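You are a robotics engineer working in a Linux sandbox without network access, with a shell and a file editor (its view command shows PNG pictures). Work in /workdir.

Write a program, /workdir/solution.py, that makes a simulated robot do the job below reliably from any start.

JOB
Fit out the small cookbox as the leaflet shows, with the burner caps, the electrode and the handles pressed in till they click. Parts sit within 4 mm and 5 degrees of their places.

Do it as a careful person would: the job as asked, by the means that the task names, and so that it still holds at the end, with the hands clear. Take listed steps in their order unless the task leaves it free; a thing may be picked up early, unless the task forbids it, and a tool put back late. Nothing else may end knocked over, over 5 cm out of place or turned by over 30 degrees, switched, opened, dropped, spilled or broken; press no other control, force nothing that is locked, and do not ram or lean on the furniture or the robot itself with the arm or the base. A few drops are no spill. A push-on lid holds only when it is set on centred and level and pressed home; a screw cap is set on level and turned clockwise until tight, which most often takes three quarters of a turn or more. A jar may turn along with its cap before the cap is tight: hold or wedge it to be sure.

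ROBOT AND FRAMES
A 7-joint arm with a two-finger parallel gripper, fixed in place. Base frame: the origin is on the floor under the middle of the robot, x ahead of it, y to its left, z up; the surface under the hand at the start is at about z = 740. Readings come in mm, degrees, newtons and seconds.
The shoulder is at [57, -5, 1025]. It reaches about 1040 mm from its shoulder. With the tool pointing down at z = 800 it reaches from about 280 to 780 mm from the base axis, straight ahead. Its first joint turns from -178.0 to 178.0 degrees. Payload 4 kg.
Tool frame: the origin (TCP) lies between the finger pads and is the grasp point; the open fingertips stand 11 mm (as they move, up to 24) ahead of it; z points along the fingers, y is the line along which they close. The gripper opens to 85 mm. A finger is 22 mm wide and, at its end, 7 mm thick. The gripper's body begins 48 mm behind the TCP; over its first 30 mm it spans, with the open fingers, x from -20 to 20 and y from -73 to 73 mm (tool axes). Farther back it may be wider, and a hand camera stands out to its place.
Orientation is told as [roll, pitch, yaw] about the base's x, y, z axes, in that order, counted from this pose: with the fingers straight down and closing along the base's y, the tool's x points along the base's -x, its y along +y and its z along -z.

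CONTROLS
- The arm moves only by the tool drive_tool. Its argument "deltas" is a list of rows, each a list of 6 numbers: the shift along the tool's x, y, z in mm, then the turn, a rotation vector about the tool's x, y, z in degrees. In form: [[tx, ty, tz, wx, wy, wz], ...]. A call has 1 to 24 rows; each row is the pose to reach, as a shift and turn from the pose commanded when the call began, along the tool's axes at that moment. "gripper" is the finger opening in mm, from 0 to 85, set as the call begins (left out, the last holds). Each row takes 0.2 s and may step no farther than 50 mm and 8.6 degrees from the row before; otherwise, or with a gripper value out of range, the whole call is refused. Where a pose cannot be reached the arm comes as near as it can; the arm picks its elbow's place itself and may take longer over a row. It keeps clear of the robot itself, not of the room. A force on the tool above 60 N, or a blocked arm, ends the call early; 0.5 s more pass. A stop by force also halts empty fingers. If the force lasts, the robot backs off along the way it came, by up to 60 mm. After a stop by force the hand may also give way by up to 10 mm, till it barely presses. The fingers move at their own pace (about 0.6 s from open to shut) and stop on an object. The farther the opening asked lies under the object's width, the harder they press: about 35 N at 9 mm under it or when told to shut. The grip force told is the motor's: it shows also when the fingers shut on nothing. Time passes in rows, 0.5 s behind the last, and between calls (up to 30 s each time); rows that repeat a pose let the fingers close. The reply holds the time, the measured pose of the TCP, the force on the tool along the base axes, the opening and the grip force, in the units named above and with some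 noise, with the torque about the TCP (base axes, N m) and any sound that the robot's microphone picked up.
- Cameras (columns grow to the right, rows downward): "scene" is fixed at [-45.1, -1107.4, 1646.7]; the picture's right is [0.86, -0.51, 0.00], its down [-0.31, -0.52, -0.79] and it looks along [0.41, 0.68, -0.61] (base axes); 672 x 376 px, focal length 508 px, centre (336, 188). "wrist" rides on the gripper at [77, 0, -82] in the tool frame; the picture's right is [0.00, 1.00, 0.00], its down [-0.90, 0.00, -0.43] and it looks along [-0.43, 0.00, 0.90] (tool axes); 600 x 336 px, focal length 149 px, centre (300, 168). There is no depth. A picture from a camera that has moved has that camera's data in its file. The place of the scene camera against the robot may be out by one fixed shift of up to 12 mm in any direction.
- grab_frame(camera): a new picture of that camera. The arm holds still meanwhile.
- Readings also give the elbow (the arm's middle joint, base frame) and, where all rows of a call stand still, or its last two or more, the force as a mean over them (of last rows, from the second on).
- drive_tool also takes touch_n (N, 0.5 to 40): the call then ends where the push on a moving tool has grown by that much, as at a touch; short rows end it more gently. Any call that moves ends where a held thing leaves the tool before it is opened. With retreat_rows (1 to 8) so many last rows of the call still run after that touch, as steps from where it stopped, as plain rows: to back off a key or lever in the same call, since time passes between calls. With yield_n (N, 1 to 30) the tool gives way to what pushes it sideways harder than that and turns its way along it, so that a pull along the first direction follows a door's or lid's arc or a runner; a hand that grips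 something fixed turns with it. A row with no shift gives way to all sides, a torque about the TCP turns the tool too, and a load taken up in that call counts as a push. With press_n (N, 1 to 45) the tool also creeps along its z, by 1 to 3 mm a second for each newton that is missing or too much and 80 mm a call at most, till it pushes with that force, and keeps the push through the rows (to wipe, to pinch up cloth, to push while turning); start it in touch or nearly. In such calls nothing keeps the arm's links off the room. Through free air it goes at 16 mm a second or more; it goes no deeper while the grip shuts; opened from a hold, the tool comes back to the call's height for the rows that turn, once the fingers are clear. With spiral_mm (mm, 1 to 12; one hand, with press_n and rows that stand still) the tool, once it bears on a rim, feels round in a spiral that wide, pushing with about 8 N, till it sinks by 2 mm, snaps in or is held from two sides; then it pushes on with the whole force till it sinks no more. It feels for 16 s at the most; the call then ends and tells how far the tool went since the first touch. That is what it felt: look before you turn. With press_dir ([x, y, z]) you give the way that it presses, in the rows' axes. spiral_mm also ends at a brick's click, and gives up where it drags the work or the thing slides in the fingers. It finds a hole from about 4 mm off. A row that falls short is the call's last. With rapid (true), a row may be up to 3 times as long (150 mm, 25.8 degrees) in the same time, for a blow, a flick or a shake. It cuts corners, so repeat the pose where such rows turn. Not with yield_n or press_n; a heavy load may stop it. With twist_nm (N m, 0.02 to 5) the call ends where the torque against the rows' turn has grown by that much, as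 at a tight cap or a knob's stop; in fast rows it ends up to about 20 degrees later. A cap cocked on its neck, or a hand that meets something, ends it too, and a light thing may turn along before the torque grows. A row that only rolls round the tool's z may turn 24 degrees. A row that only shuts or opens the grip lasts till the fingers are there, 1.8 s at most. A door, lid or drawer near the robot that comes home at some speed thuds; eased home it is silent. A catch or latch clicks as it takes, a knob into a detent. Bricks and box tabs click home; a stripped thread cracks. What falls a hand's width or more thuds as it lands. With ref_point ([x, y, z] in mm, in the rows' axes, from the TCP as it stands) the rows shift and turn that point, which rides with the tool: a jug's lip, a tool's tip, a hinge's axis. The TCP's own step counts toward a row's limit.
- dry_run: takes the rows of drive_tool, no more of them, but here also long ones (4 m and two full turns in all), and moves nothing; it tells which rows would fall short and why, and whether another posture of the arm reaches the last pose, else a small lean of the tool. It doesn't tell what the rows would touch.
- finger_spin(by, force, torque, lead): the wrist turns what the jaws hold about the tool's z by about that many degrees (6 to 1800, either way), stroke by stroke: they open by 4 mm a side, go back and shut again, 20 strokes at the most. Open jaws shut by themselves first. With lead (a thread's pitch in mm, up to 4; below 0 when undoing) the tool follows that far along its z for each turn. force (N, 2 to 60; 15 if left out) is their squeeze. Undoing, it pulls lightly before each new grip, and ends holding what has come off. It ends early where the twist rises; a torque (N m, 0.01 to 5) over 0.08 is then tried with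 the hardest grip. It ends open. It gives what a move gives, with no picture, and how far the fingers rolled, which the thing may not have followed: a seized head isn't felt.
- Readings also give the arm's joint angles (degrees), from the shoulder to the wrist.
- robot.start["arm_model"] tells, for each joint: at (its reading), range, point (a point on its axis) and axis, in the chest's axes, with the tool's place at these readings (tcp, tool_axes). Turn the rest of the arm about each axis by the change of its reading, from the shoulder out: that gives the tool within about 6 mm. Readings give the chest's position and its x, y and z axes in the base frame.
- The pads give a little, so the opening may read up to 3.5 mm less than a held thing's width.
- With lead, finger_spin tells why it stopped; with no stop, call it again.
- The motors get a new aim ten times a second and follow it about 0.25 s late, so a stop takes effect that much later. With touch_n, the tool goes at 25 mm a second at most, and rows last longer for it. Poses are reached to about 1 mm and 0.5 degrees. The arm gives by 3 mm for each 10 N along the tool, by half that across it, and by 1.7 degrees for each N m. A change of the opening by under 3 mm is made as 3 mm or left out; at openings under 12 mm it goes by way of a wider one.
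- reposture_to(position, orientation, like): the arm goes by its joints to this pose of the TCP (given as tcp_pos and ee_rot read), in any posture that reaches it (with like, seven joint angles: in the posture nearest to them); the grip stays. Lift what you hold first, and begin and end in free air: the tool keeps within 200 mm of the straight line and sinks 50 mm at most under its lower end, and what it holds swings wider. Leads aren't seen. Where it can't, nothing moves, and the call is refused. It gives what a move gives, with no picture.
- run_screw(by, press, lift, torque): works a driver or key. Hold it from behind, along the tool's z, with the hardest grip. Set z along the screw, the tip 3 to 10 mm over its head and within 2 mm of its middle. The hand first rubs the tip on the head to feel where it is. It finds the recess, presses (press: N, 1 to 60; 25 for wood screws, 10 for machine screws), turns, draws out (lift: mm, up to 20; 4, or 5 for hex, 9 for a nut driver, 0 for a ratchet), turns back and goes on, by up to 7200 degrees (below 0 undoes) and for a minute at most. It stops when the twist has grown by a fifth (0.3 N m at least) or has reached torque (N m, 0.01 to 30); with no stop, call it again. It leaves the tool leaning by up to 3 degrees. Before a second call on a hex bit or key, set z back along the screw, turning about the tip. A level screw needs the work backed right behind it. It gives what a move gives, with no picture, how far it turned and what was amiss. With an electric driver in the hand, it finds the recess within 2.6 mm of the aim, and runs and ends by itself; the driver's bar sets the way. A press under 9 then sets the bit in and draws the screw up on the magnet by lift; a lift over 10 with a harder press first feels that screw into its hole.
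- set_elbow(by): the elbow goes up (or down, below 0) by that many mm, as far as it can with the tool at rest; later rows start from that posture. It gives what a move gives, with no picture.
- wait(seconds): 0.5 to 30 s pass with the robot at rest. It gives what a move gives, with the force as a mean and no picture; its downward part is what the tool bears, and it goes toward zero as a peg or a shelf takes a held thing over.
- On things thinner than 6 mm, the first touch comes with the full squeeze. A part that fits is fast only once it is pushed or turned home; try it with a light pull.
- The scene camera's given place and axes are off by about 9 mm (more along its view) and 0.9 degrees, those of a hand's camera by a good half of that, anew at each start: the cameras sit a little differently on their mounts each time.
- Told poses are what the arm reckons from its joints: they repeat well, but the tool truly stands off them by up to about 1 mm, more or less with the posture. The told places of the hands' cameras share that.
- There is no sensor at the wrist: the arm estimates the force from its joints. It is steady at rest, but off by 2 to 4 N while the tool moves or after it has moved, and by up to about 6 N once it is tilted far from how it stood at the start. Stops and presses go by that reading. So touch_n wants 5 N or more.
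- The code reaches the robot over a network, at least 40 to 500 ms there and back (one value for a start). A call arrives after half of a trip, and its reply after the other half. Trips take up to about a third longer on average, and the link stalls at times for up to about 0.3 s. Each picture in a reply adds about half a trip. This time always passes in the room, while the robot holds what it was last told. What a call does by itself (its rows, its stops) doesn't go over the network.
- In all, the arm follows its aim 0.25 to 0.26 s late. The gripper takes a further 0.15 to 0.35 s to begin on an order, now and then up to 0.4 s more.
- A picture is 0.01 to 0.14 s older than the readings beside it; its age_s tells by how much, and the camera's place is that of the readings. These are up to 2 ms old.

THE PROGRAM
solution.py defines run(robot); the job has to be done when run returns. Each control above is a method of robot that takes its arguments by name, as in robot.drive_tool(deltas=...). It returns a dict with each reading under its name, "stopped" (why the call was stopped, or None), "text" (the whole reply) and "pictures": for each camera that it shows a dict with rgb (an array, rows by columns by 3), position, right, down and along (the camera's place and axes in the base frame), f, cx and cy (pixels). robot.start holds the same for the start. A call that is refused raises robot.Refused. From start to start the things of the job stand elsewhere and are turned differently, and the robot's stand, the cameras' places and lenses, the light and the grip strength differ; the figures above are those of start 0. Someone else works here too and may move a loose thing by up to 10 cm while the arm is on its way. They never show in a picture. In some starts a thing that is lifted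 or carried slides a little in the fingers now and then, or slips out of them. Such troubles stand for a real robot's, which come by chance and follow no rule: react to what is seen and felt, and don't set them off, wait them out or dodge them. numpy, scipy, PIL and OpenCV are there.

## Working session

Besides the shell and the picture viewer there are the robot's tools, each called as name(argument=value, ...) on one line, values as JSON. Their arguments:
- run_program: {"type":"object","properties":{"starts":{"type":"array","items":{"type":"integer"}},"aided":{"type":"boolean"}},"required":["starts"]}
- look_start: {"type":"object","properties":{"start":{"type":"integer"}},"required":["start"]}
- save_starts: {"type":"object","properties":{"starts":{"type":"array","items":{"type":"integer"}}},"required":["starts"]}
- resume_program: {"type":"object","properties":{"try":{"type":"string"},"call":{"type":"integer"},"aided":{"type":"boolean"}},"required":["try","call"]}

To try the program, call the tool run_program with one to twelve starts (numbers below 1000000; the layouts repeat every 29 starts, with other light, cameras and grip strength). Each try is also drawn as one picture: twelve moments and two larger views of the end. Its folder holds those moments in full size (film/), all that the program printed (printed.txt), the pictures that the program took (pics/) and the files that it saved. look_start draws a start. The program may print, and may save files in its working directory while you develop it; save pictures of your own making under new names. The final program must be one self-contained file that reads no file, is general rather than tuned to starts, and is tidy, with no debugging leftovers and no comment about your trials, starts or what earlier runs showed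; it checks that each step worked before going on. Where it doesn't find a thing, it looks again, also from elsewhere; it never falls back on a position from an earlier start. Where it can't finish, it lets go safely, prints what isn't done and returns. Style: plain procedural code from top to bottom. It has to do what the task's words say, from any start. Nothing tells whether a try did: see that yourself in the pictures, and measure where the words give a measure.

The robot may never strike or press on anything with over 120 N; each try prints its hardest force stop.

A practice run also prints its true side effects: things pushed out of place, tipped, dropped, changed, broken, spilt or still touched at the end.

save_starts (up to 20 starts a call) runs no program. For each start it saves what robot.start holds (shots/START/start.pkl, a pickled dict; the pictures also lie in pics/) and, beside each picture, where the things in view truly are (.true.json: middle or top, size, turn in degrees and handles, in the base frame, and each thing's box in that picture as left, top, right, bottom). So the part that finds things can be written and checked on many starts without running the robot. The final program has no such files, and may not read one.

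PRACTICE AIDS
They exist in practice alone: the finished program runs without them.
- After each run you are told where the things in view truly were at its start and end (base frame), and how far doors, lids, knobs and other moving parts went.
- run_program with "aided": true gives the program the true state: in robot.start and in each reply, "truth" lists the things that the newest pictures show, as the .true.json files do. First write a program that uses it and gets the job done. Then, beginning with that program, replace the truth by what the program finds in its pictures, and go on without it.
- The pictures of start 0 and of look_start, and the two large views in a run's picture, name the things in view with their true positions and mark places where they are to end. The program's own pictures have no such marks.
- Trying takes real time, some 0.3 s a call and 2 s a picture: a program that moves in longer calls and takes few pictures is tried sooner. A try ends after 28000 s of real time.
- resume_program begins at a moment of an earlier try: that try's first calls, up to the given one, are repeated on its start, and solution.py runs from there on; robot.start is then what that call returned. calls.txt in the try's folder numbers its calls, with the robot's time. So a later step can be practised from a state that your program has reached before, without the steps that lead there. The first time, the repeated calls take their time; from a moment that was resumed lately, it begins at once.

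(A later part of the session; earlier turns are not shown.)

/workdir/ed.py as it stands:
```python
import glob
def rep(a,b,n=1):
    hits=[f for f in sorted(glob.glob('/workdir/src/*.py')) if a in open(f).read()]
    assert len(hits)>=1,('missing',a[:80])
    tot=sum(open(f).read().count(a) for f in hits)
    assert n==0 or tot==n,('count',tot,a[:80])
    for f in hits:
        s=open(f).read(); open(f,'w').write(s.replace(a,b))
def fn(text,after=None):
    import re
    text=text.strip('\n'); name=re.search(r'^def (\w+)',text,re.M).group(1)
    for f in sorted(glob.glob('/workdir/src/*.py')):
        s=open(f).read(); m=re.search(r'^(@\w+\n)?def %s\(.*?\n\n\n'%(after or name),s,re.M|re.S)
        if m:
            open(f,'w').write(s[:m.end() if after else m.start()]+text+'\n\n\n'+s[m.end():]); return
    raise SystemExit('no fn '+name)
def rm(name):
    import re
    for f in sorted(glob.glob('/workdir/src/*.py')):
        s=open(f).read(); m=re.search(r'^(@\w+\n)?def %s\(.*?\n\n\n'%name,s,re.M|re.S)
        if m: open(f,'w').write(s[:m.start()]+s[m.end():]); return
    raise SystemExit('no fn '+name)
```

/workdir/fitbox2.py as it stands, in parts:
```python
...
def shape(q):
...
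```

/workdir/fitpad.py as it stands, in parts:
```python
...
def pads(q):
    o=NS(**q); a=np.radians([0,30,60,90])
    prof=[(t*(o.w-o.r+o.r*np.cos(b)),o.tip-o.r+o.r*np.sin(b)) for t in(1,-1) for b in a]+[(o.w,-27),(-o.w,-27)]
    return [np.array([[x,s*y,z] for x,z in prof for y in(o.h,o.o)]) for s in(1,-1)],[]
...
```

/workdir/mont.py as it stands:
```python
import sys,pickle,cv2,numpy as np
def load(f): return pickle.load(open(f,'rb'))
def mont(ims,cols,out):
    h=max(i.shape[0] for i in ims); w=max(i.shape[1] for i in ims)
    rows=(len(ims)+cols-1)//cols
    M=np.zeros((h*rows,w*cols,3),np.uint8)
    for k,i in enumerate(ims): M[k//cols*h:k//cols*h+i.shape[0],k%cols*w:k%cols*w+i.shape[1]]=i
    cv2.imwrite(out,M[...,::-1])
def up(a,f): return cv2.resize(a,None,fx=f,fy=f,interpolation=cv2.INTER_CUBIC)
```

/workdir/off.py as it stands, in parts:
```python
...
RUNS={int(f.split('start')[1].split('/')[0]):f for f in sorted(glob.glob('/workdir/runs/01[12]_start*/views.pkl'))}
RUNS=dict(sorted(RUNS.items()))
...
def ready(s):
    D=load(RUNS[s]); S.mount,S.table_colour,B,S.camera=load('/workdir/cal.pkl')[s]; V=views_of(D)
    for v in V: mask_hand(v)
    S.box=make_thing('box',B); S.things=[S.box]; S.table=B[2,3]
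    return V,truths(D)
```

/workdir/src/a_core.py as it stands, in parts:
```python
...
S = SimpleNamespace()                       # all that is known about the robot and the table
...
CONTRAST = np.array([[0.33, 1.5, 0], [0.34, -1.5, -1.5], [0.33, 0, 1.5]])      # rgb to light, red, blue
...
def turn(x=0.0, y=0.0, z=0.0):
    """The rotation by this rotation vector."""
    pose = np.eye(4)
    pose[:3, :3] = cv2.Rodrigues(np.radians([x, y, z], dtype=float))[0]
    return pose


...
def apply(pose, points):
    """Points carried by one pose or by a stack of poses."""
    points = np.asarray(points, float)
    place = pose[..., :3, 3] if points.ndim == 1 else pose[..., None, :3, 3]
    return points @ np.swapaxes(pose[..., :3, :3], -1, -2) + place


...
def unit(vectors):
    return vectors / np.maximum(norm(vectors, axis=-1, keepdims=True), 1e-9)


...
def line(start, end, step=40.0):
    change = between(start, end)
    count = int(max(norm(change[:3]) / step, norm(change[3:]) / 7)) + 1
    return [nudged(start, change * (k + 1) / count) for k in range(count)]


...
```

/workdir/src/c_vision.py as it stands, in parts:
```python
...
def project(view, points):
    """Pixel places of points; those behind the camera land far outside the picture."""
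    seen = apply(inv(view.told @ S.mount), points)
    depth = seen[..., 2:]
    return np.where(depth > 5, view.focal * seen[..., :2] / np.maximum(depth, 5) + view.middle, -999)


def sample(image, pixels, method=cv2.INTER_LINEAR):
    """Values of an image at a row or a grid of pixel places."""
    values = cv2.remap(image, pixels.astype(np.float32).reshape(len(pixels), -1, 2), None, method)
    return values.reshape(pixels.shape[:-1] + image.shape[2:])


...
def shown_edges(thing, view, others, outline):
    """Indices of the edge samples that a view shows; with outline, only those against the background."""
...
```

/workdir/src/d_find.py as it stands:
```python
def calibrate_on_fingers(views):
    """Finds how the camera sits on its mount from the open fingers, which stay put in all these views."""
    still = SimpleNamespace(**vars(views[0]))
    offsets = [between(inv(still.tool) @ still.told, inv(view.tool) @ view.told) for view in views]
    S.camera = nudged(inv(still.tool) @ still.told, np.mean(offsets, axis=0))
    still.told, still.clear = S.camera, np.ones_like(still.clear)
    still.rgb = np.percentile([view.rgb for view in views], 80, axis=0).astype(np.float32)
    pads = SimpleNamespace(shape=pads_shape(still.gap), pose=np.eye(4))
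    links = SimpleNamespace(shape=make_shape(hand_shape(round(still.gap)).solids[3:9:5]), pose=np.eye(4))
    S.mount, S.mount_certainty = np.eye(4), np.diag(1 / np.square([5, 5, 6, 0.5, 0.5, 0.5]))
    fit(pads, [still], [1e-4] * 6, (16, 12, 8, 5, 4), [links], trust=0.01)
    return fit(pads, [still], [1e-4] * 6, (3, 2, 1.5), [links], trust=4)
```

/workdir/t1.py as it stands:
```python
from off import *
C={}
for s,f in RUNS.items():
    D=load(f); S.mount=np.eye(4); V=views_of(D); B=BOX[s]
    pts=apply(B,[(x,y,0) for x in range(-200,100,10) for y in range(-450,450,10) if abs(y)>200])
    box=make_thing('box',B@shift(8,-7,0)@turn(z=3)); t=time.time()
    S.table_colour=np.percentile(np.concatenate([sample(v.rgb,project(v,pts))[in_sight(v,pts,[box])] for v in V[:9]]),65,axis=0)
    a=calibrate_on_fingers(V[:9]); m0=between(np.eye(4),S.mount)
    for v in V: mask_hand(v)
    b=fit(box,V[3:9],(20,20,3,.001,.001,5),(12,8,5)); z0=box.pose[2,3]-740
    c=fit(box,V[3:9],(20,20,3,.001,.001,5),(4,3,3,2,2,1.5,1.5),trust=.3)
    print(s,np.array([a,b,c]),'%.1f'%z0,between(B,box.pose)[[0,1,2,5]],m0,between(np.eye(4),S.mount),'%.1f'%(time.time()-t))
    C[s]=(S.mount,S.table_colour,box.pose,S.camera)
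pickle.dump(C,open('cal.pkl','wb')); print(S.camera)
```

```bash
cd /workdir && python - <<'EOF'
from ed import *
fn('''
def scan(thing, views, poses, others=(), outline=True):
    """Puts a thing at whichever of these nearby poses lays its edges best on those of the views."""
    score = np.zeros(len(poses))
    for view in views:
        index = shown_edges(thing, view, others, outline)
        index = index[::len(index) // 150 + 1]
        if len(index):
            points, along = thing.shape.points[index], thing.shape.along[index]
            pixels = project(view, apply(poses, points))
            across = unit(project(view, apply(poses, points + along)) - pixels)[..., ::-1] * [1.5, -1.5]
            left, right = (sample(view.rgb, pixels + side) / S.table_colour @ CONTRAST for side in (across, -across))
            contrast = norm(left - right, axis=2) / (left[..., 0] + right[..., 0] + 0.3)
            score += (np.tanh(4 * contrast) * sample(view.clear, pixels, cv2.INTER_NEAREST)).sum(1)
    thing.pose = poses[score.argmax()] if score.any() else thing.pose
''','fit')
fn('''
def around(pose, axes=np.eye(4), **ranges):
    """A stack of poses near this one: x, y, z shift along the axes, roll, pitch, yaw turn about them.

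    Each range is (extent either way, step).
    """
    values = [np.arange(-extent, extent + step / 2, step)
              for extent, step in (ranges.get(name, (0, 1)) for name in ("x", "y", "z", "roll", "pitch", "yaw"))]
    shifts, turns = (np.array(list(product(*three))) @ axes[:3, :3].T for three in (values[:3], values[3:]))
    poses = np.repeat([turn(*angles) @ pose for angles in turns], len(shifts), axis=0)
    poses[:, :3, 3] = pose[:3, 3] + np.tile(shifts, (len(turns), 1))
    return poses
''','between')
rep('''np.diag(1 / np.square([5, 5, 6, 0.5, 0.5, 0.5]))
    fit(pads, [still], [1e-4] * 6, (16, 12, 8, 5, 4), [links], trust=0.01)
    return fit(pads, [still], [1e-4] * 6, (3, 2, 1.5), [links], trust=4)''','''np.diag(1 / np.square([5, 5, 6, 0.5, 0.5, 0.5]))
    scan(pads, [still], around(pads.pose, S.camera, x=(14, 2), y=(14, 2), z=(24, 3)), [links])
    scan(pads, [still], around(pads.pose, S.camera, x=(3, 1), y=(3, 1), z=(4, 1)), [links])
    S.mount, pads.pose = inv(pads.pose @ S.camera) @ S.camera, np.eye(4)
    return fit(pads, [still], [1e-4] * 6, (3, 2, 1.5, 1.5), [links], trust=4)''')
EOF
sed -i 's/b=fit(box,V\[3:9\],(20,20,3,.001,.001,5),(12,8,5))/scan(box,V[3:9],around(box.pose,x=(18,3),y=(18,3),yaw=(6,1.5))); b=fit(box,V[3:9],(20,20,3,.001,.001,5),(4,))/; s/(4,3,3,2,2,1.5,1.5),trust/(3,2,2,1.5,1.5),trust/' t1.py; python t1.py
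```

```text
0 [0.73 0.38 0.41] -1.8 [ 0.11 -0.39 -0.17  0.19] [-2.06 -1.14 -4.03 -0.24 -0.23  0.31] [-2.38 -0.64 -4.22  0.06 -0.09  0.28] 1.4
1 [0.68 0.4  0.36] -1.9 [ 0.83  0.21 -0.49  0.13] [ 1.93 -0.8  -7.88 -0.19 -0.17  0.  ] [ 1.72 -1.41 -7.65 -0.52 -0.09 -0.03] 1.4
2 [0.72 0.42 0.41] -1.3 [ 0.95  0.86 -0.3   0.07] [-0.49 -2.94 -6.46 -0.55  0.1  -0.06] [-0.57 -3.01 -6.42 -0.58  0.12 -0.11] 1.3
3 [0.74 0.53 0.45] -1.0 [-0.09 -0.41 -0.11  0.03] [ 0.75 -1.27  5.92  0.3  -0.14 -0.2 ] [ 0.69 -1.02  5.82  0.47 -0.12 -0.23] 1.3
4 [0.6  0.36 0.2 ] -1.0 [ 3.65  0.11 -0.1  -0.09] [ 1.55  0.32 -1.79 -0.2   0.31  0.27] [ 1.4   0.83 -2.02  0.11  0.38  0.26] 1.3
5 [0.63 0.33 0.19] -0.9 [ 1.23 -5.75  0.36  0.11] [ 4.71 -0.43 11.96 -0.21  0.19 -0.48] [ 4.68 -0.41 11.94 -0.19  0.21 -0.47] 1.3
6 [0.73 0.37 0.44] -1.8 [ 0.89 -0.15  0.43 -0.22] [-0.12 -6.71  2.16  0.4  -0.23  0.56] [ 0.33 -6.25  1.96  0.7  -0.42  0.66] 1.4
7 [0.72 0.43 0.37] -1.2 [-0.36 -1.15 -0.52  0.1 ] [-0.19  3.26 -7.85 -0.02 -0.04 -0.11] [-0.32  3.18 -7.84 -0.06  0.01 -0.12] 1.4
8 [0.73 0.45 0.42] -2.0 [ 0.05  0.15 -0.2  -0.05] [ 2.89 -1.11 15.01 -0.05 -0.03  0.19] [ 3.2  -1.01 14.98  0.02 -0.18  0.25] 1.2
9 [0.76 0.48 0.45] -0.7 [ 0.26  0.19 -0.2   0.01] [ 1.18  1.41 -2.7  -0.3   0.08 -0.08] [ 1.18  1.44 -2.71 -0.28  0.07 -0.11] 1.4
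10 [0.74 0.48 0.46] -1.0 [ 0.26  0.25 -0.2   0.04] [ 0.17  3.02 -3.5   0.34  0.    0.06] [ 0.32  3.24 -3.57  0.46 -0.07  0.06] 1.4
11 [0.7  0.37 0.4 ] -1.3 [ 0.03  0.62 -0.32  0.04] [ 1.48  5.61  8.5  -0.38  0.45  0.19] [ 1.63  5.67  8.49 -0.34  0.38  0.2 ] 1.1
13 [0.69 0.38 0.4 ] -1.1 [ 0.32 -0.6   0.18  0.05] [ 4.92  4.72  4.81 -0.1   0.34 -0.21] [ 4.84  4.89  4.74  0.02  0.38 -0.22] 1.3
14 [0.69 0.49 0.35] -0.4 [ 0.02  0.3  -0.01  0.02] [ 3.09  1.36 -4.42 -0.22  0.09 -0.31] [ 2.75  1.38 -4.44 -0.2   0.24 -0.36] 1.4
15 [0.75 0.49 0.37] -1.7 [1.6  0.09 0.04 0.32] [-2.91  1.55 -5.56  0.3   0.11 -0.41] [-3.05  1.65 -5.59  0.36  0.18 -0.41] 1.3
17 [0.7  0.38 0.4 ] -1.7 [-0.08 -0.7  -0.38  0.09] [-0.77 -1.78 -2.74 -0.01 -0.13 -0.37] [-0.68 -1.14 -2.98  0.39 -0.19 -0.39] 1.3
19 [0.73 0.6  0.43] -0.7 [-1.    0.84 -0.21  0.06] [-6.02 -0.58 -4.67 -0.34  0.14 -0.11] [-5.97 -0.44 -4.7  -0.26  0.11 -0.11] 1.3
20 [0.68 0.55 0.39] -1.0 [-0.01 -0.24 -0.21 -0.02] [-2.39  2.4   8.29 -0.45 -0.07 -0.23] [-2.38  2.61  8.2  -0.31 -0.08 -0.23] 1.2
22 [0.74 0.52 0.44] -1.1 [ 0.14 -0.52 -0.28 -0.03] [-5.2  -0.49  2.72  0.37  0.19  0.15] [-5.24 -0.3   2.63  0.49  0.21  0.14] 1.3
23 [0.7  0.44 0.39] -1.2 [-0.29  1.06  0.01 -0.12] [-0.45 -7.46 -3.3  -0.3   0.26 -0.39] [-0.43 -7.04 -3.49 -0.04  0.22 -0.43] 1.3
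24 [0.73 0.35 0.41] -1.9 [ 0.26  0.42 -0.12  0.03] [-0.24  1.68 -2.77  0.08 -0.2   0.12] [-0.05  2.13 -2.93  0.35 -0.27  0.17] 1.2
25 [0.72 0.48 0.42] -0.7 [-0.23 -0.27  0.   -0.02] [ 3.24  9.54 -7.2   0.02  0.22  0.18] [ 2.94  9.65 -7.26  0.08  0.36  0.17] 1.3
26 [0.71 0.38 0.41] -1.0 [0.52 1.02 0.16 0.07] [-3.64 -0.37  0.21 -0.25 -0.06 -0.24] [-3.67 -0.06  0.1  -0.06 -0.05 -0.26] 1.3
27 [0.71 0.52 0.41] -1.3 [-0.05  0.57 -0.23 -0.08] [ 1.97  0.75 -1.79 -0.42 -0.07  0.14] [ 2.23  1.2  -1.95 -0.14 -0.19  0.16] 1.3
[[ -0.    -0.9   -0.43  76.77]
 [  1.    -0.    -0.    -0.11]
 [ -0.    -0.43   0.9  -81.2 ]
 [  0.     0.     0.     1.  ]]
```

```bash
cd /workdir && cat >> off.py <<'EOF'
def as_old(v,frame):
    L=inv(frame)@v.told@S.mount
    return dict(rgb=v.raw,position=L[:3,3],right=L[:3,0],down=L[:3,1],along=L[:3,2],f=v.focal,cx=300,cy=168)
EOF
cat > t5.py <<'EOF'
from off import *
# mean ortho pictures in the box frame at several heights, over all starts
ims=[]; acc={}
for s in RUNS:
    if s in(4,5): continue
    V,T=ready(s)
    for name,z,(x0,x1,y0,y1),k,vs in (('a',0,(-300,-110,-190,420),3,V[9:]),('b',18,(-300,-110,-190,420),3,V[9:])):
        X,Y=np.meshgrid(np.arange(x1,x0,-1/k),np.arange(y1,y0,-1/k),indexing='ij'); W=apply(S.box.pose,np.stack([X,Y,X*0+z+(5 if z==0 else 0)],-1))
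        for v in vs:
            u=project(v,W); d=unit((v.told@S.mount)[:3,3]-W); w=sample(v.clear,u,cv2.INTER_NEAREST)*d[...,2]**8
            a=acc.setdefault(name,[0,0]); a[0]=a[0]+sample(v.raw.astype(np.float32),u)*w[...,None]; a[1]=a[1]+w[...,None]
for n,(a,w) in acc.items():
    im=np.clip(a/(w+1e-9)*1.3,0,255).astype(np.uint8)
    for y in range(-180,420,20): cv2.line(im,((420-y)*3,0),((420-y)*3,12),(255,0,0)); cv2.putText(im,str(y),((420-y)*3-14,26),0,.4,(255,0,0))
    for x in range(-280,-120,20): cv2.line(im,(0,(-110-x)*3),(12,(-110-x)*3),(255,0,0)); cv2.putText(im,str(x),(14,(-110-x)*3+4),0,.4,(255,0,0))
    ims.append(im)
mont(ims,1,'v/a.png')
EOF
python t5.py
```

```text
(no output)
```

View /workdir/v/a.png

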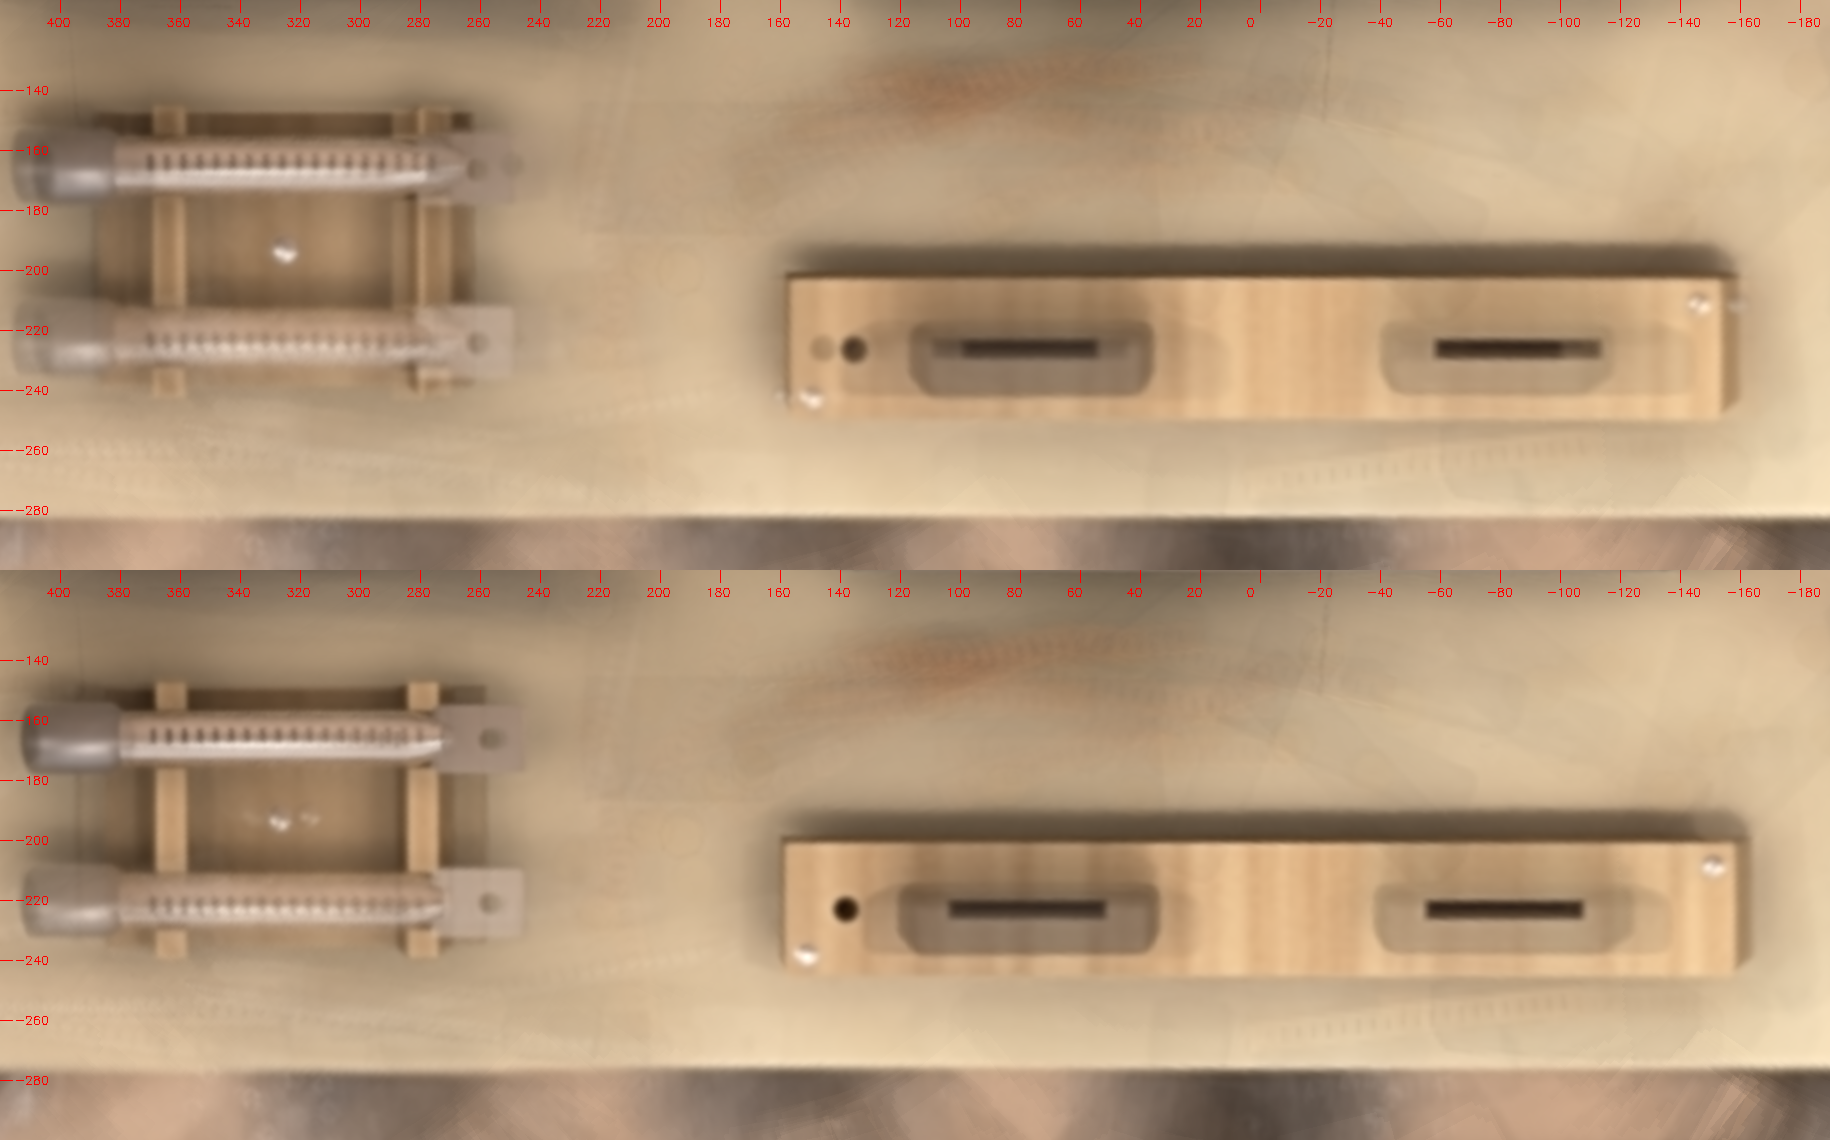

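```bash
cd /workdir && ls && cat src/a_core.py && cat src/b_shapes.py
```

```text
base.py
box2.pkl
boxes.pkl
cal.pkl
collect.py
dimfit.py
ed.py
exp.py
exph.py
fitbox2.py
fitpad.py
fitparts.py
lst.py
mont.py
off.py
old
pics
runs
shots
solution.py
src
start0
t1.py
t2.py
t3.py
t4.py
t5.py
v
"""Fits out the small cookbox: burners, caps, tube, electrode, tents, grates and handles.

Poses are 4x4 matrices in the base frame; lengths are in mm and angles in degrees.
"""
from functools import cache
from itertools import product
from types import SimpleNamespace

import cv2
import numpy as np
from numpy.linalg import inv, norm
from scipy.spatial import ConvexHull
from scipy.spatial.transform import Rotation

S = SimpleNamespace()                       # all that is known about the robot and the table

DOWN = np.diag([-1.0, 1.0, -1.0, 1.0])      # fingers straight down, closing along y
UPPER_ARM, FOREARM, HAND = 420.8, 314.4, 309.5
CONTRAST = np.array([[0.33, 1.5, 0], [0.34, -1.5, -1.5], [0.33, 0, 1.5]])      # rgb to light, red, blue
POSE_NOISE = np.diag(np.square([0.35, 0.35, 0.35, 0.2, 0.2, 0.2]))


# ---------------------------------------------------------------- poses

def shift(x=0.0, y=0.0, z=0.0):
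    pose = np.eye(4)
    pose[:3, 3] = x, y, z
    return pose


def turn(x=0.0, y=0.0, z=0.0):
    """The rotation by this rotation vector."""
    pose = np.eye(4)
    pose[:3, :3] = cv2.Rodrigues(np.radians([x, y, z], dtype=float))[0]
    return pose


def rotvec(pose):
    return Rotation.from_matrix(pose[..., :3, :3]).as_rotvec(degrees=True)


def apply(pose, points):
    """Points carried by one pose or by a stack of poses."""
    points = np.asarray(points, float)
    place = pose[..., :3, 3] if points.ndim == 1 else pose[..., None, :3, 3]
    return points @ np.swapaxes(pose[..., :3, :3], -1, -2) + place


def nudged(pose, step):
    """The pose shifted by step[:3] and turned in place by step[3:], in the outer axes."""
    result = turn(*step[3:]) @ pose
    result[:3, 3] = pose[:3, 3] + step[:3]
    return result


def between(start, end):
    """The step that nudges one pose into the other."""
    return np.r_[end[:3, 3] - start[:3, 3], rotvec(end @ inv(start))]


def around(pose, axes=np.eye(4), **ranges):
    """A stack of poses near this one: x, y, z shift along the axes, roll, pitch, yaw turn about them.

    Each range is (extent either way, step).
    """
    values = [np.arange(-extent, extent + step / 2, step)
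              for extent, step in (ranges.get(name, (0, 1)) for name in ("x", "y", "z", "roll", "pitch", "yaw"))]
    shifts, turns = (np.array(list(product(*three))) @ axes[:3, :3].T for three in (values[:3], values[3:]))
    poses = np.repeat([turn(*angles) @ pose for angles in turns], len(shifts), axis=0)
    poses[:, :3, 3] = pose[:3, 3] + np.tile(shifts, (len(turns), 1))
    return poses


def wrapped(angle):
    return (angle + 180) % 360 - 180


def unit(vectors):
    return vectors / np.maximum(norm(vectors, axis=-1, keepdims=True), 1e-9)


def lean_and_yaw(pose):
    """Splits a rotation into a yaw followed by a lean about a level axis."""
    axis = np.cross([0, 0, 1], pose[:3, 2])
    lean = unit(axis) * np.degrees(np.arctan2(norm(axis), pose[2, 2]))
    level = turn(*-lean) @ pose
    return lean, np.degrees(np.arctan2(level[1, 0], level[0, 0]))


# ---------------------------------------------------------------- the arm

def bearing(points):
    """Direction and level distance from the shoulder."""
    d = np.asarray(points)[..., :2] - S.shoulder[:2]
    return np.degrees(np.arctan2(d[..., 1], d[..., 0])), norm(d, axis=-1)


def arm_cost(poses):
    """How awkward tool poses are with the elbow up; infinite where they are out of reach."""
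    along = poses[:, :3, 2]
    wrist = poses[:, :3, 3] - HAND * along - S.shoulder
    span = norm(wrist, axis=1)
    fold = (span ** 2 + FOREARM ** 2 - UPPER_ARM ** 2) / (2 * span * FOREARM)
    slope = np.arcsin(wrist[:, 2] / span) - np.arccos(np.clip(fold, -1, 1))
    outward = unit(wrist * [1, 1, 0])
    forearm = outward * np.cos(slope)[:, None] + np.outer(np.sin(slope), [0, 0, 1])
    bend = np.degrees(np.arccos(np.clip((forearm * along).sum(1), -1, 1)))
    side = np.cross([0, 0, 1], outward)
    hinge = np.cross(forearm, along)
    hinge = hinge * np.sign((hinge * side).sum(1))[:, None] + 0.5 * side
    roll = np.degrees(np.arctan2((hinge * poses[:, :3, 0]).sum(1), -(hinge * poses[:, :3, 1]).sum(1)))
    cost = (roll / 160) ** 2 + np.maximum(abs(roll) - 150, 0) / 4
    cost += np.maximum(span - 705, 0) / 10 + np.maximum(275 - span, 0) / 12
    return np.where((span > 251) & (span < 727) & (bend < 113), cost, np.inf)


def read(reply, aim=None):
    """Takes in a reply and updates the estimate of the pose that the arm is commanded to."""
    S.reply = reply
    S.tool = shift(*reply["tcp_pos"])
    S.tool[:3, :3] = Rotation.from_euler("xyz", reply["ee_rot"], degrees=True).as_matrix()
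    S.tool = S.tool @ DOWN
    S.gap = reply["finger_gap"]
    S.heard += " ".join(line for line in reply["text"].splitlines() if line.startswith("heard"))
    miss = np.zeros(6) if aim is None else between(aim, S.tool)
    if aim is None or reply["stopped"] or norm(miss[:3]) > 6 or norm(miss[3:]) > 3:
        S.aim, S.doubt = S.tool, POSE_NOISE
        return False
    lever = np.eye(6)
    lever[:3, 3:] = np.radians(np.cross(np.eye(3), aim[:3, 3] - S.aim[:3, 3]).T)
    doubt = lever @ S.doubt @ lever.T + 0.01 * POSE_NOISE
    gain = doubt @ inv(doubt + POSE_NOISE * (1 + (norm(reply["ft_force"]) / 6) ** 4))
    S.aim, S.doubt = nudged(aim, gain @ miss), doubt - gain @ doubt
    return True


def rows_for(poses):
    steps = [inv(S.aim) @ pose for pose in poses]
    return [np.r_[step[:3, 3], rotvec(step)].tolist() for step in steps]


def drive(poses, **options):
    """Runs through the poses, one per row. True if the arm got to the last of them."""
    for first in range(0, len(poses), 24):
        part = poses[first:first + 24]
        if not read(S.robot.drive_tool(deltas=rows_for(part), **options), part[-1]):
            return False
    return True


def line(start, end, step=40.0):
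    change = between(start, end)
    count = int(max(norm(change[:3]) / step, norm(change[3:]) / 7)) + 1
    return [nudged(start, change * (k + 1) / count) for k in range(count)]


def move(goal, step=40.0, **options):
    return drive(line(S.aim, goal, step), **options)


def set_gap(gap):
    drive([S.aim] * 2, gripper=float(np.clip(gap, 0, 85)))


def swing(start, goal):
    """Poses from start to goal that turn the hand the way round that its last joint allows."""
    (lean0, yaw0), (lean1, yaw1) = lean_and_yaw(start @ DOWN), lean_and_yaw(goal @ DOWN)
    middle0, middle1 = (bearing(apply(pose, [0, 0, -HAND]))[0] - 180 for pose in (start, goal))
    roll = S.reply["joint angles"][6]
    yaw0 = middle0 + roll + wrapped(yaw0 - middle0 - roll)
    yaw1 = middle1 + wrapped(yaw1 - middle1)
    way = goal[:3, 3] - start[:3, 3]
    count = int(max(norm(way) / 38, np.hypot(yaw1 - yaw0, norm(lean1 - lean0)) / 6.8)) + 1
    nearest = min(260, bearing(start[:3, 3])[1], bearing(goal[:3, 3])[1])
    poses = []
    for part in np.arange(1, count + 1) / count:
        place = start[:3, 3] + part * way
        out = place[:2] - S.shoulder[:2]
        place[:2] += unit(out) * max(0, nearest - norm(out))
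        lean, yaw = lean0 + part * (lean1 - lean0), yaw0 + part * (yaw1 - yaw0)
        poses.append(shift(*place) @ turn(*lean) @ turn(z=yaw) @ DOWN)
    return poses


# ---------------------------------------------------------------- shapes, as unions of convex solids

def block(x0, x1, y0, y1, z0, z1):
    return np.array(list(product((x0, x1), (y0, y1), (z0, z1))), float)


def ring(x, y, radius, z, sides=20):
    angles = np.arange(sides) * 2 * np.pi / sides
    return np.c_[x + radius * np.cos(angles), y + radius * np.sin(angles), np.full(sides, z)]


def oblong(x0, x1, y0, y1, z):
    return np.array([[x0, y0, z], [x1, y0, z], [x1, y1, z], [x0, y1, z]], float)


def post(x, y, radius, z0, z1):
    return np.r_[ring(x, y, radius, z0), ring(x, y, radius, z1)]


def rod(y, z, radius, x0, x1):
    return post(y, z, radius, x0, x1)[:, [2, 0, 1]]


def rounded(corners, radius):
    ball = np.concatenate([ring(0, 0, np.cos(a), np.sin(a), 12) for a in np.radians(range(-90, 91, 30))])
    core = corners - radius * np.sign(corners - corners.mean(0))
    return np.unique((core[:, None] + radius * ball).reshape(-1, 3).round(6), axis=0)


def make_shape(solids, marks=(), spacing=2.5):
    """Face planes, edge samples and skin samples of solids; marks are outlines on upward faces."""
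    planes, edges, skin = [], [], []
    for corners in solids:
        hull = ConvexHull(corners)
        normals = hull.equations[:, :3]
        planes.append(np.unique(hull.equations.round(5), axis=0))
        for i, triangle in enumerate(corners[hull.simplices]):
            n = int(np.ptp(triangle, axis=0).max() / spacing) + 1
            a, b = np.triu_indices(n + 1)
            skin.append(np.c_[a, b - a, n - b] @ triangle / n)
            edges += [(*np.delete(triangle, k, 0), normals[i], normals[j])
                      for k, j in enumerate(hull.neighbors[i]) if j > i and normals[i] @ normals[j] < 0.9999]
    for mark in marks:
        edges += [(a, b, (0, 0, 1), (0, 0, 0.5)) for a, b in zip(mark, np.roll(mark, 1, 0))]
    samples = []
    for a, b, left, right in edges:
        n = max(1, int(norm(b - a) / spacing))
        samples += [(a + (b - a) * (k + 0.5) / n, (b - a) / n, left, right) for k in range(n)]
    points, along, left, right = np.array(samples).swapaxes(0, 1)
    corners = np.concatenate(solids)
    skin = np.concatenate([corners, points, *skin])
    skin = skin[np.unique((skin / spacing / 1.5).round(), axis=0, return_index=True)[1]]
    return SimpleNamespace(solids=solids, planes=planes, corners=corners, skin=skin, points=points, along=along,
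                           left=left, right=right, sharp=(left * right).sum(1) < 0.8,
                           radius=norm(corners, axis=1).max())


def box_shape():
    """The cookbox: origin on the table under its middle, x to its back, y to its left."""
    solids = [block(-108.5, 108.5, -139.5, 139.5, 10.7, 14.6), post(-42.1, 0, 9.7, 14, 26.2)]
    marks = [ring(-42.1, 0, 3.8, 26.2)]
    for s in (1, -1):
        solids += [block(s * 104.4, s * 108.5, -139.5, 139.5, 10.7, 89.7),      # walls
                   block(-108.5, 108.5, s * 135.8, s * 139.5, 10.7, 89.7),
                   rod(s * 106.3, 89.7, 2.5, -139.5, 139.5)[:, [1, 0, 2]],      # rim
                   rod(s * 137.5, 89.7, 2.5, -108.5, 108.5),
                   block(-36, 36, s * 139.5, s * 166.2, 67.5, 77.6),            # handle bracket
                   block(s * 87.8, s * 104.4, -135.8, 135.8, 48.5, 52.5),       # tent ledge
                   block(-104.4, 104.4, s * 128.4, s * 135.8, 75.6, 80.7),      # grate ledges
                   block(s * 99.5, s * 104.4, -135.8, 135.8, 75.6, 80.7),
                   block(57.3, 80.2, s * 60.5, s * 83.7, 14, 35.1),             # post and peg
                   post(68.5, s * 72, 2.2, 35, 48.5),
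                   block(-75.9, -68.3, s * 59, s * 85, 14, 25.2),               # beds of cradle and fork
                   block(12.5, 27.3, s * 33.2, s * 38.8, 14, 29.7)]
        marks.append(oblong(-25.2, 25.2, s * 152, s * 158.4, 77.6))
        for t in (1, -1):
            solids += [block(-75.9, -68.3, s * 72 + t * 13.1, s * 72 + t * 17.7, 14, 41.6),
                       block(19.9 + t * 7.4, 19.9 + t * 11.7, s * 33.2, s * 38.8, 14, 39)]
            solids += [block(s * 89.4, s * 104.4, t * y - 1.5, t * y + 1.5, 52, 60.7) for y in (25.2, 46.8, 97.3)]
    return make_shape(solids, marks, 4)


@cache
def hand_shape(gap):
    """The gripper with its linkage, camera and wrist, in the tool frame."""
    half, tip = gap / 2, fingertip(gap)
    crank = np.arcsin(37 / 57.5) - np.arcsin((half - 5.7) / 57.5)
    inner, outer = (half + 7.5, tip - 44.5), (half + 25.5, tip - 51)
    knuckle = (30.6 + 31.5 * np.cos(crank) + 3.8 * np.sin(crank), -83.5 + 31.5 * np.sin(crank) - 3.8 * np.cos(crank))
    links = (([inner, (half + 6, tip - 22)], 5.5, 8), ([inner, outer], 5.5, 13.5),
             ([inner, (13.2, -77.5)], 6, 19.5), ([outer, knuckle, (30.6, -83.5)], 6.5, 13.5))
    finger = [block(-11, 11, half, half + 7.5, tip - 38, tip)]
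    finger += [np.concatenate([rod(y, z, radius, -width, width) for y, z in joints]) for joints, radius, width in links]
    body = [np.r_[oblong(-22, 22, -14, 14, -56), post(0, 0, 39, -66, -150)],
            post(0, 0, 48, -150, -350), block(40, 98, -22, 22, -73, -135)]
    return make_shape(finger + [solid * [1, -1, 1] for solid in finger] + body, spacing=4)


def pads_shape(gap):
    """The finger pads as the camera sees them, with their rounded tips and the brackets behind them."""
    half, tip = gap / 2, fingertip(gap)
    ends = [post(x, tip - 4.5, 4.5, half, half + 6.5)[:, [0, 2, 1]] for x in (-6.5, 6.5)]
    finger = [np.concatenate([*ends, oblong(-11, 11, half, half + 6.5, tip - 37)]),
              np.r_[oblong(-8, 8, half + 6, half + 8, tip - 11), block(-8, 8, half + 6, half + 12.5, tip - 19, tip - 44)]]
    return make_shape(finger + [solid * [1, -1, 1] for solid in finger], spacing=1.5)


def fingertip(gap):
    """How far the fingertips stand ahead of the TCP."""
    return np.sqrt(57.5 ** 2 - (gap / 2 - 5.7) ** 2) - 33


def crossing(planes, origins, ways):
    """Where lines enter and leave a convex solid; they miss it where entry lies beyond exit."""
    rate = ways @ planes[:, :3].T
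    at = -(origins @ planes[:, :3].T + planes[:, 3] + 0.05) / np.where(abs(rate) < 1e-9, 1e-9, rate)
    return np.where(rate < -1e-9, at, -1e9).max(-1), np.where(rate < -1e-9, 1e9, at).min(-1)


SHAPES = {
    "box": box_shape(),
    "burner": make_shape(
        [rod(0, 0, 12, -82.5, -52.5), np.r_[rod(0, 0, 9, -52.5, 46), rod(0, 0, 4, 56, 56)],
         block(51.5, 82, -11, 11, -1.5, 1.8)], [ring(70.8, 0, 3.7, 1.8)]),
    "cap": make_shape([post(0, 0, 8, -8.75, 8.75)]),
    "tube": make_shape([block(-58.5, 58.5, -6, 6, -7, 7)]),
    "electrode": make_shape(
        [np.r_[post(0, 0, 7, -10.8, 9.2), ring(0, 0, 5, 12.7)], post(0, 0, 3.8, -20, -10), post(0, 0, 1, 12, 20)]),
    "tent": make_shape(
        [np.array([(x, s * y, z) for x in (-98, 98) for y, z in ((0, 12.5), (0, 9.5), (22.7, -11), (21.2, -12.4))])
         for s in (1, -1)]),
    "grate": make_shape(
        [block(s * 98, s * 102.5, -66.5, 66.5, -5, 5) for s in (1, -1)]
        + [block(-99, 99, y - 2.5, y + 2.5, -5, 5) for y in 25.6 * np.arange(-2.5, 3)], spacing=4),
    "handle": make_shape([rounded(block(-45, 45, -10, 10, -6, 17), 4.7), block(-25, 25, -2.75, 2.75, -17, -5)]),
    "handle rack": make_shape(
        [block(-160, 160, -25, 25, 0, 17)], [oblong(s * 54, s * 105, -3.2, 3.2, 17) for s in (1, -1)], 4),
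    "burner rack": make_shape([block(-50, 50, -50, 50, 0, 5)]),
}
```

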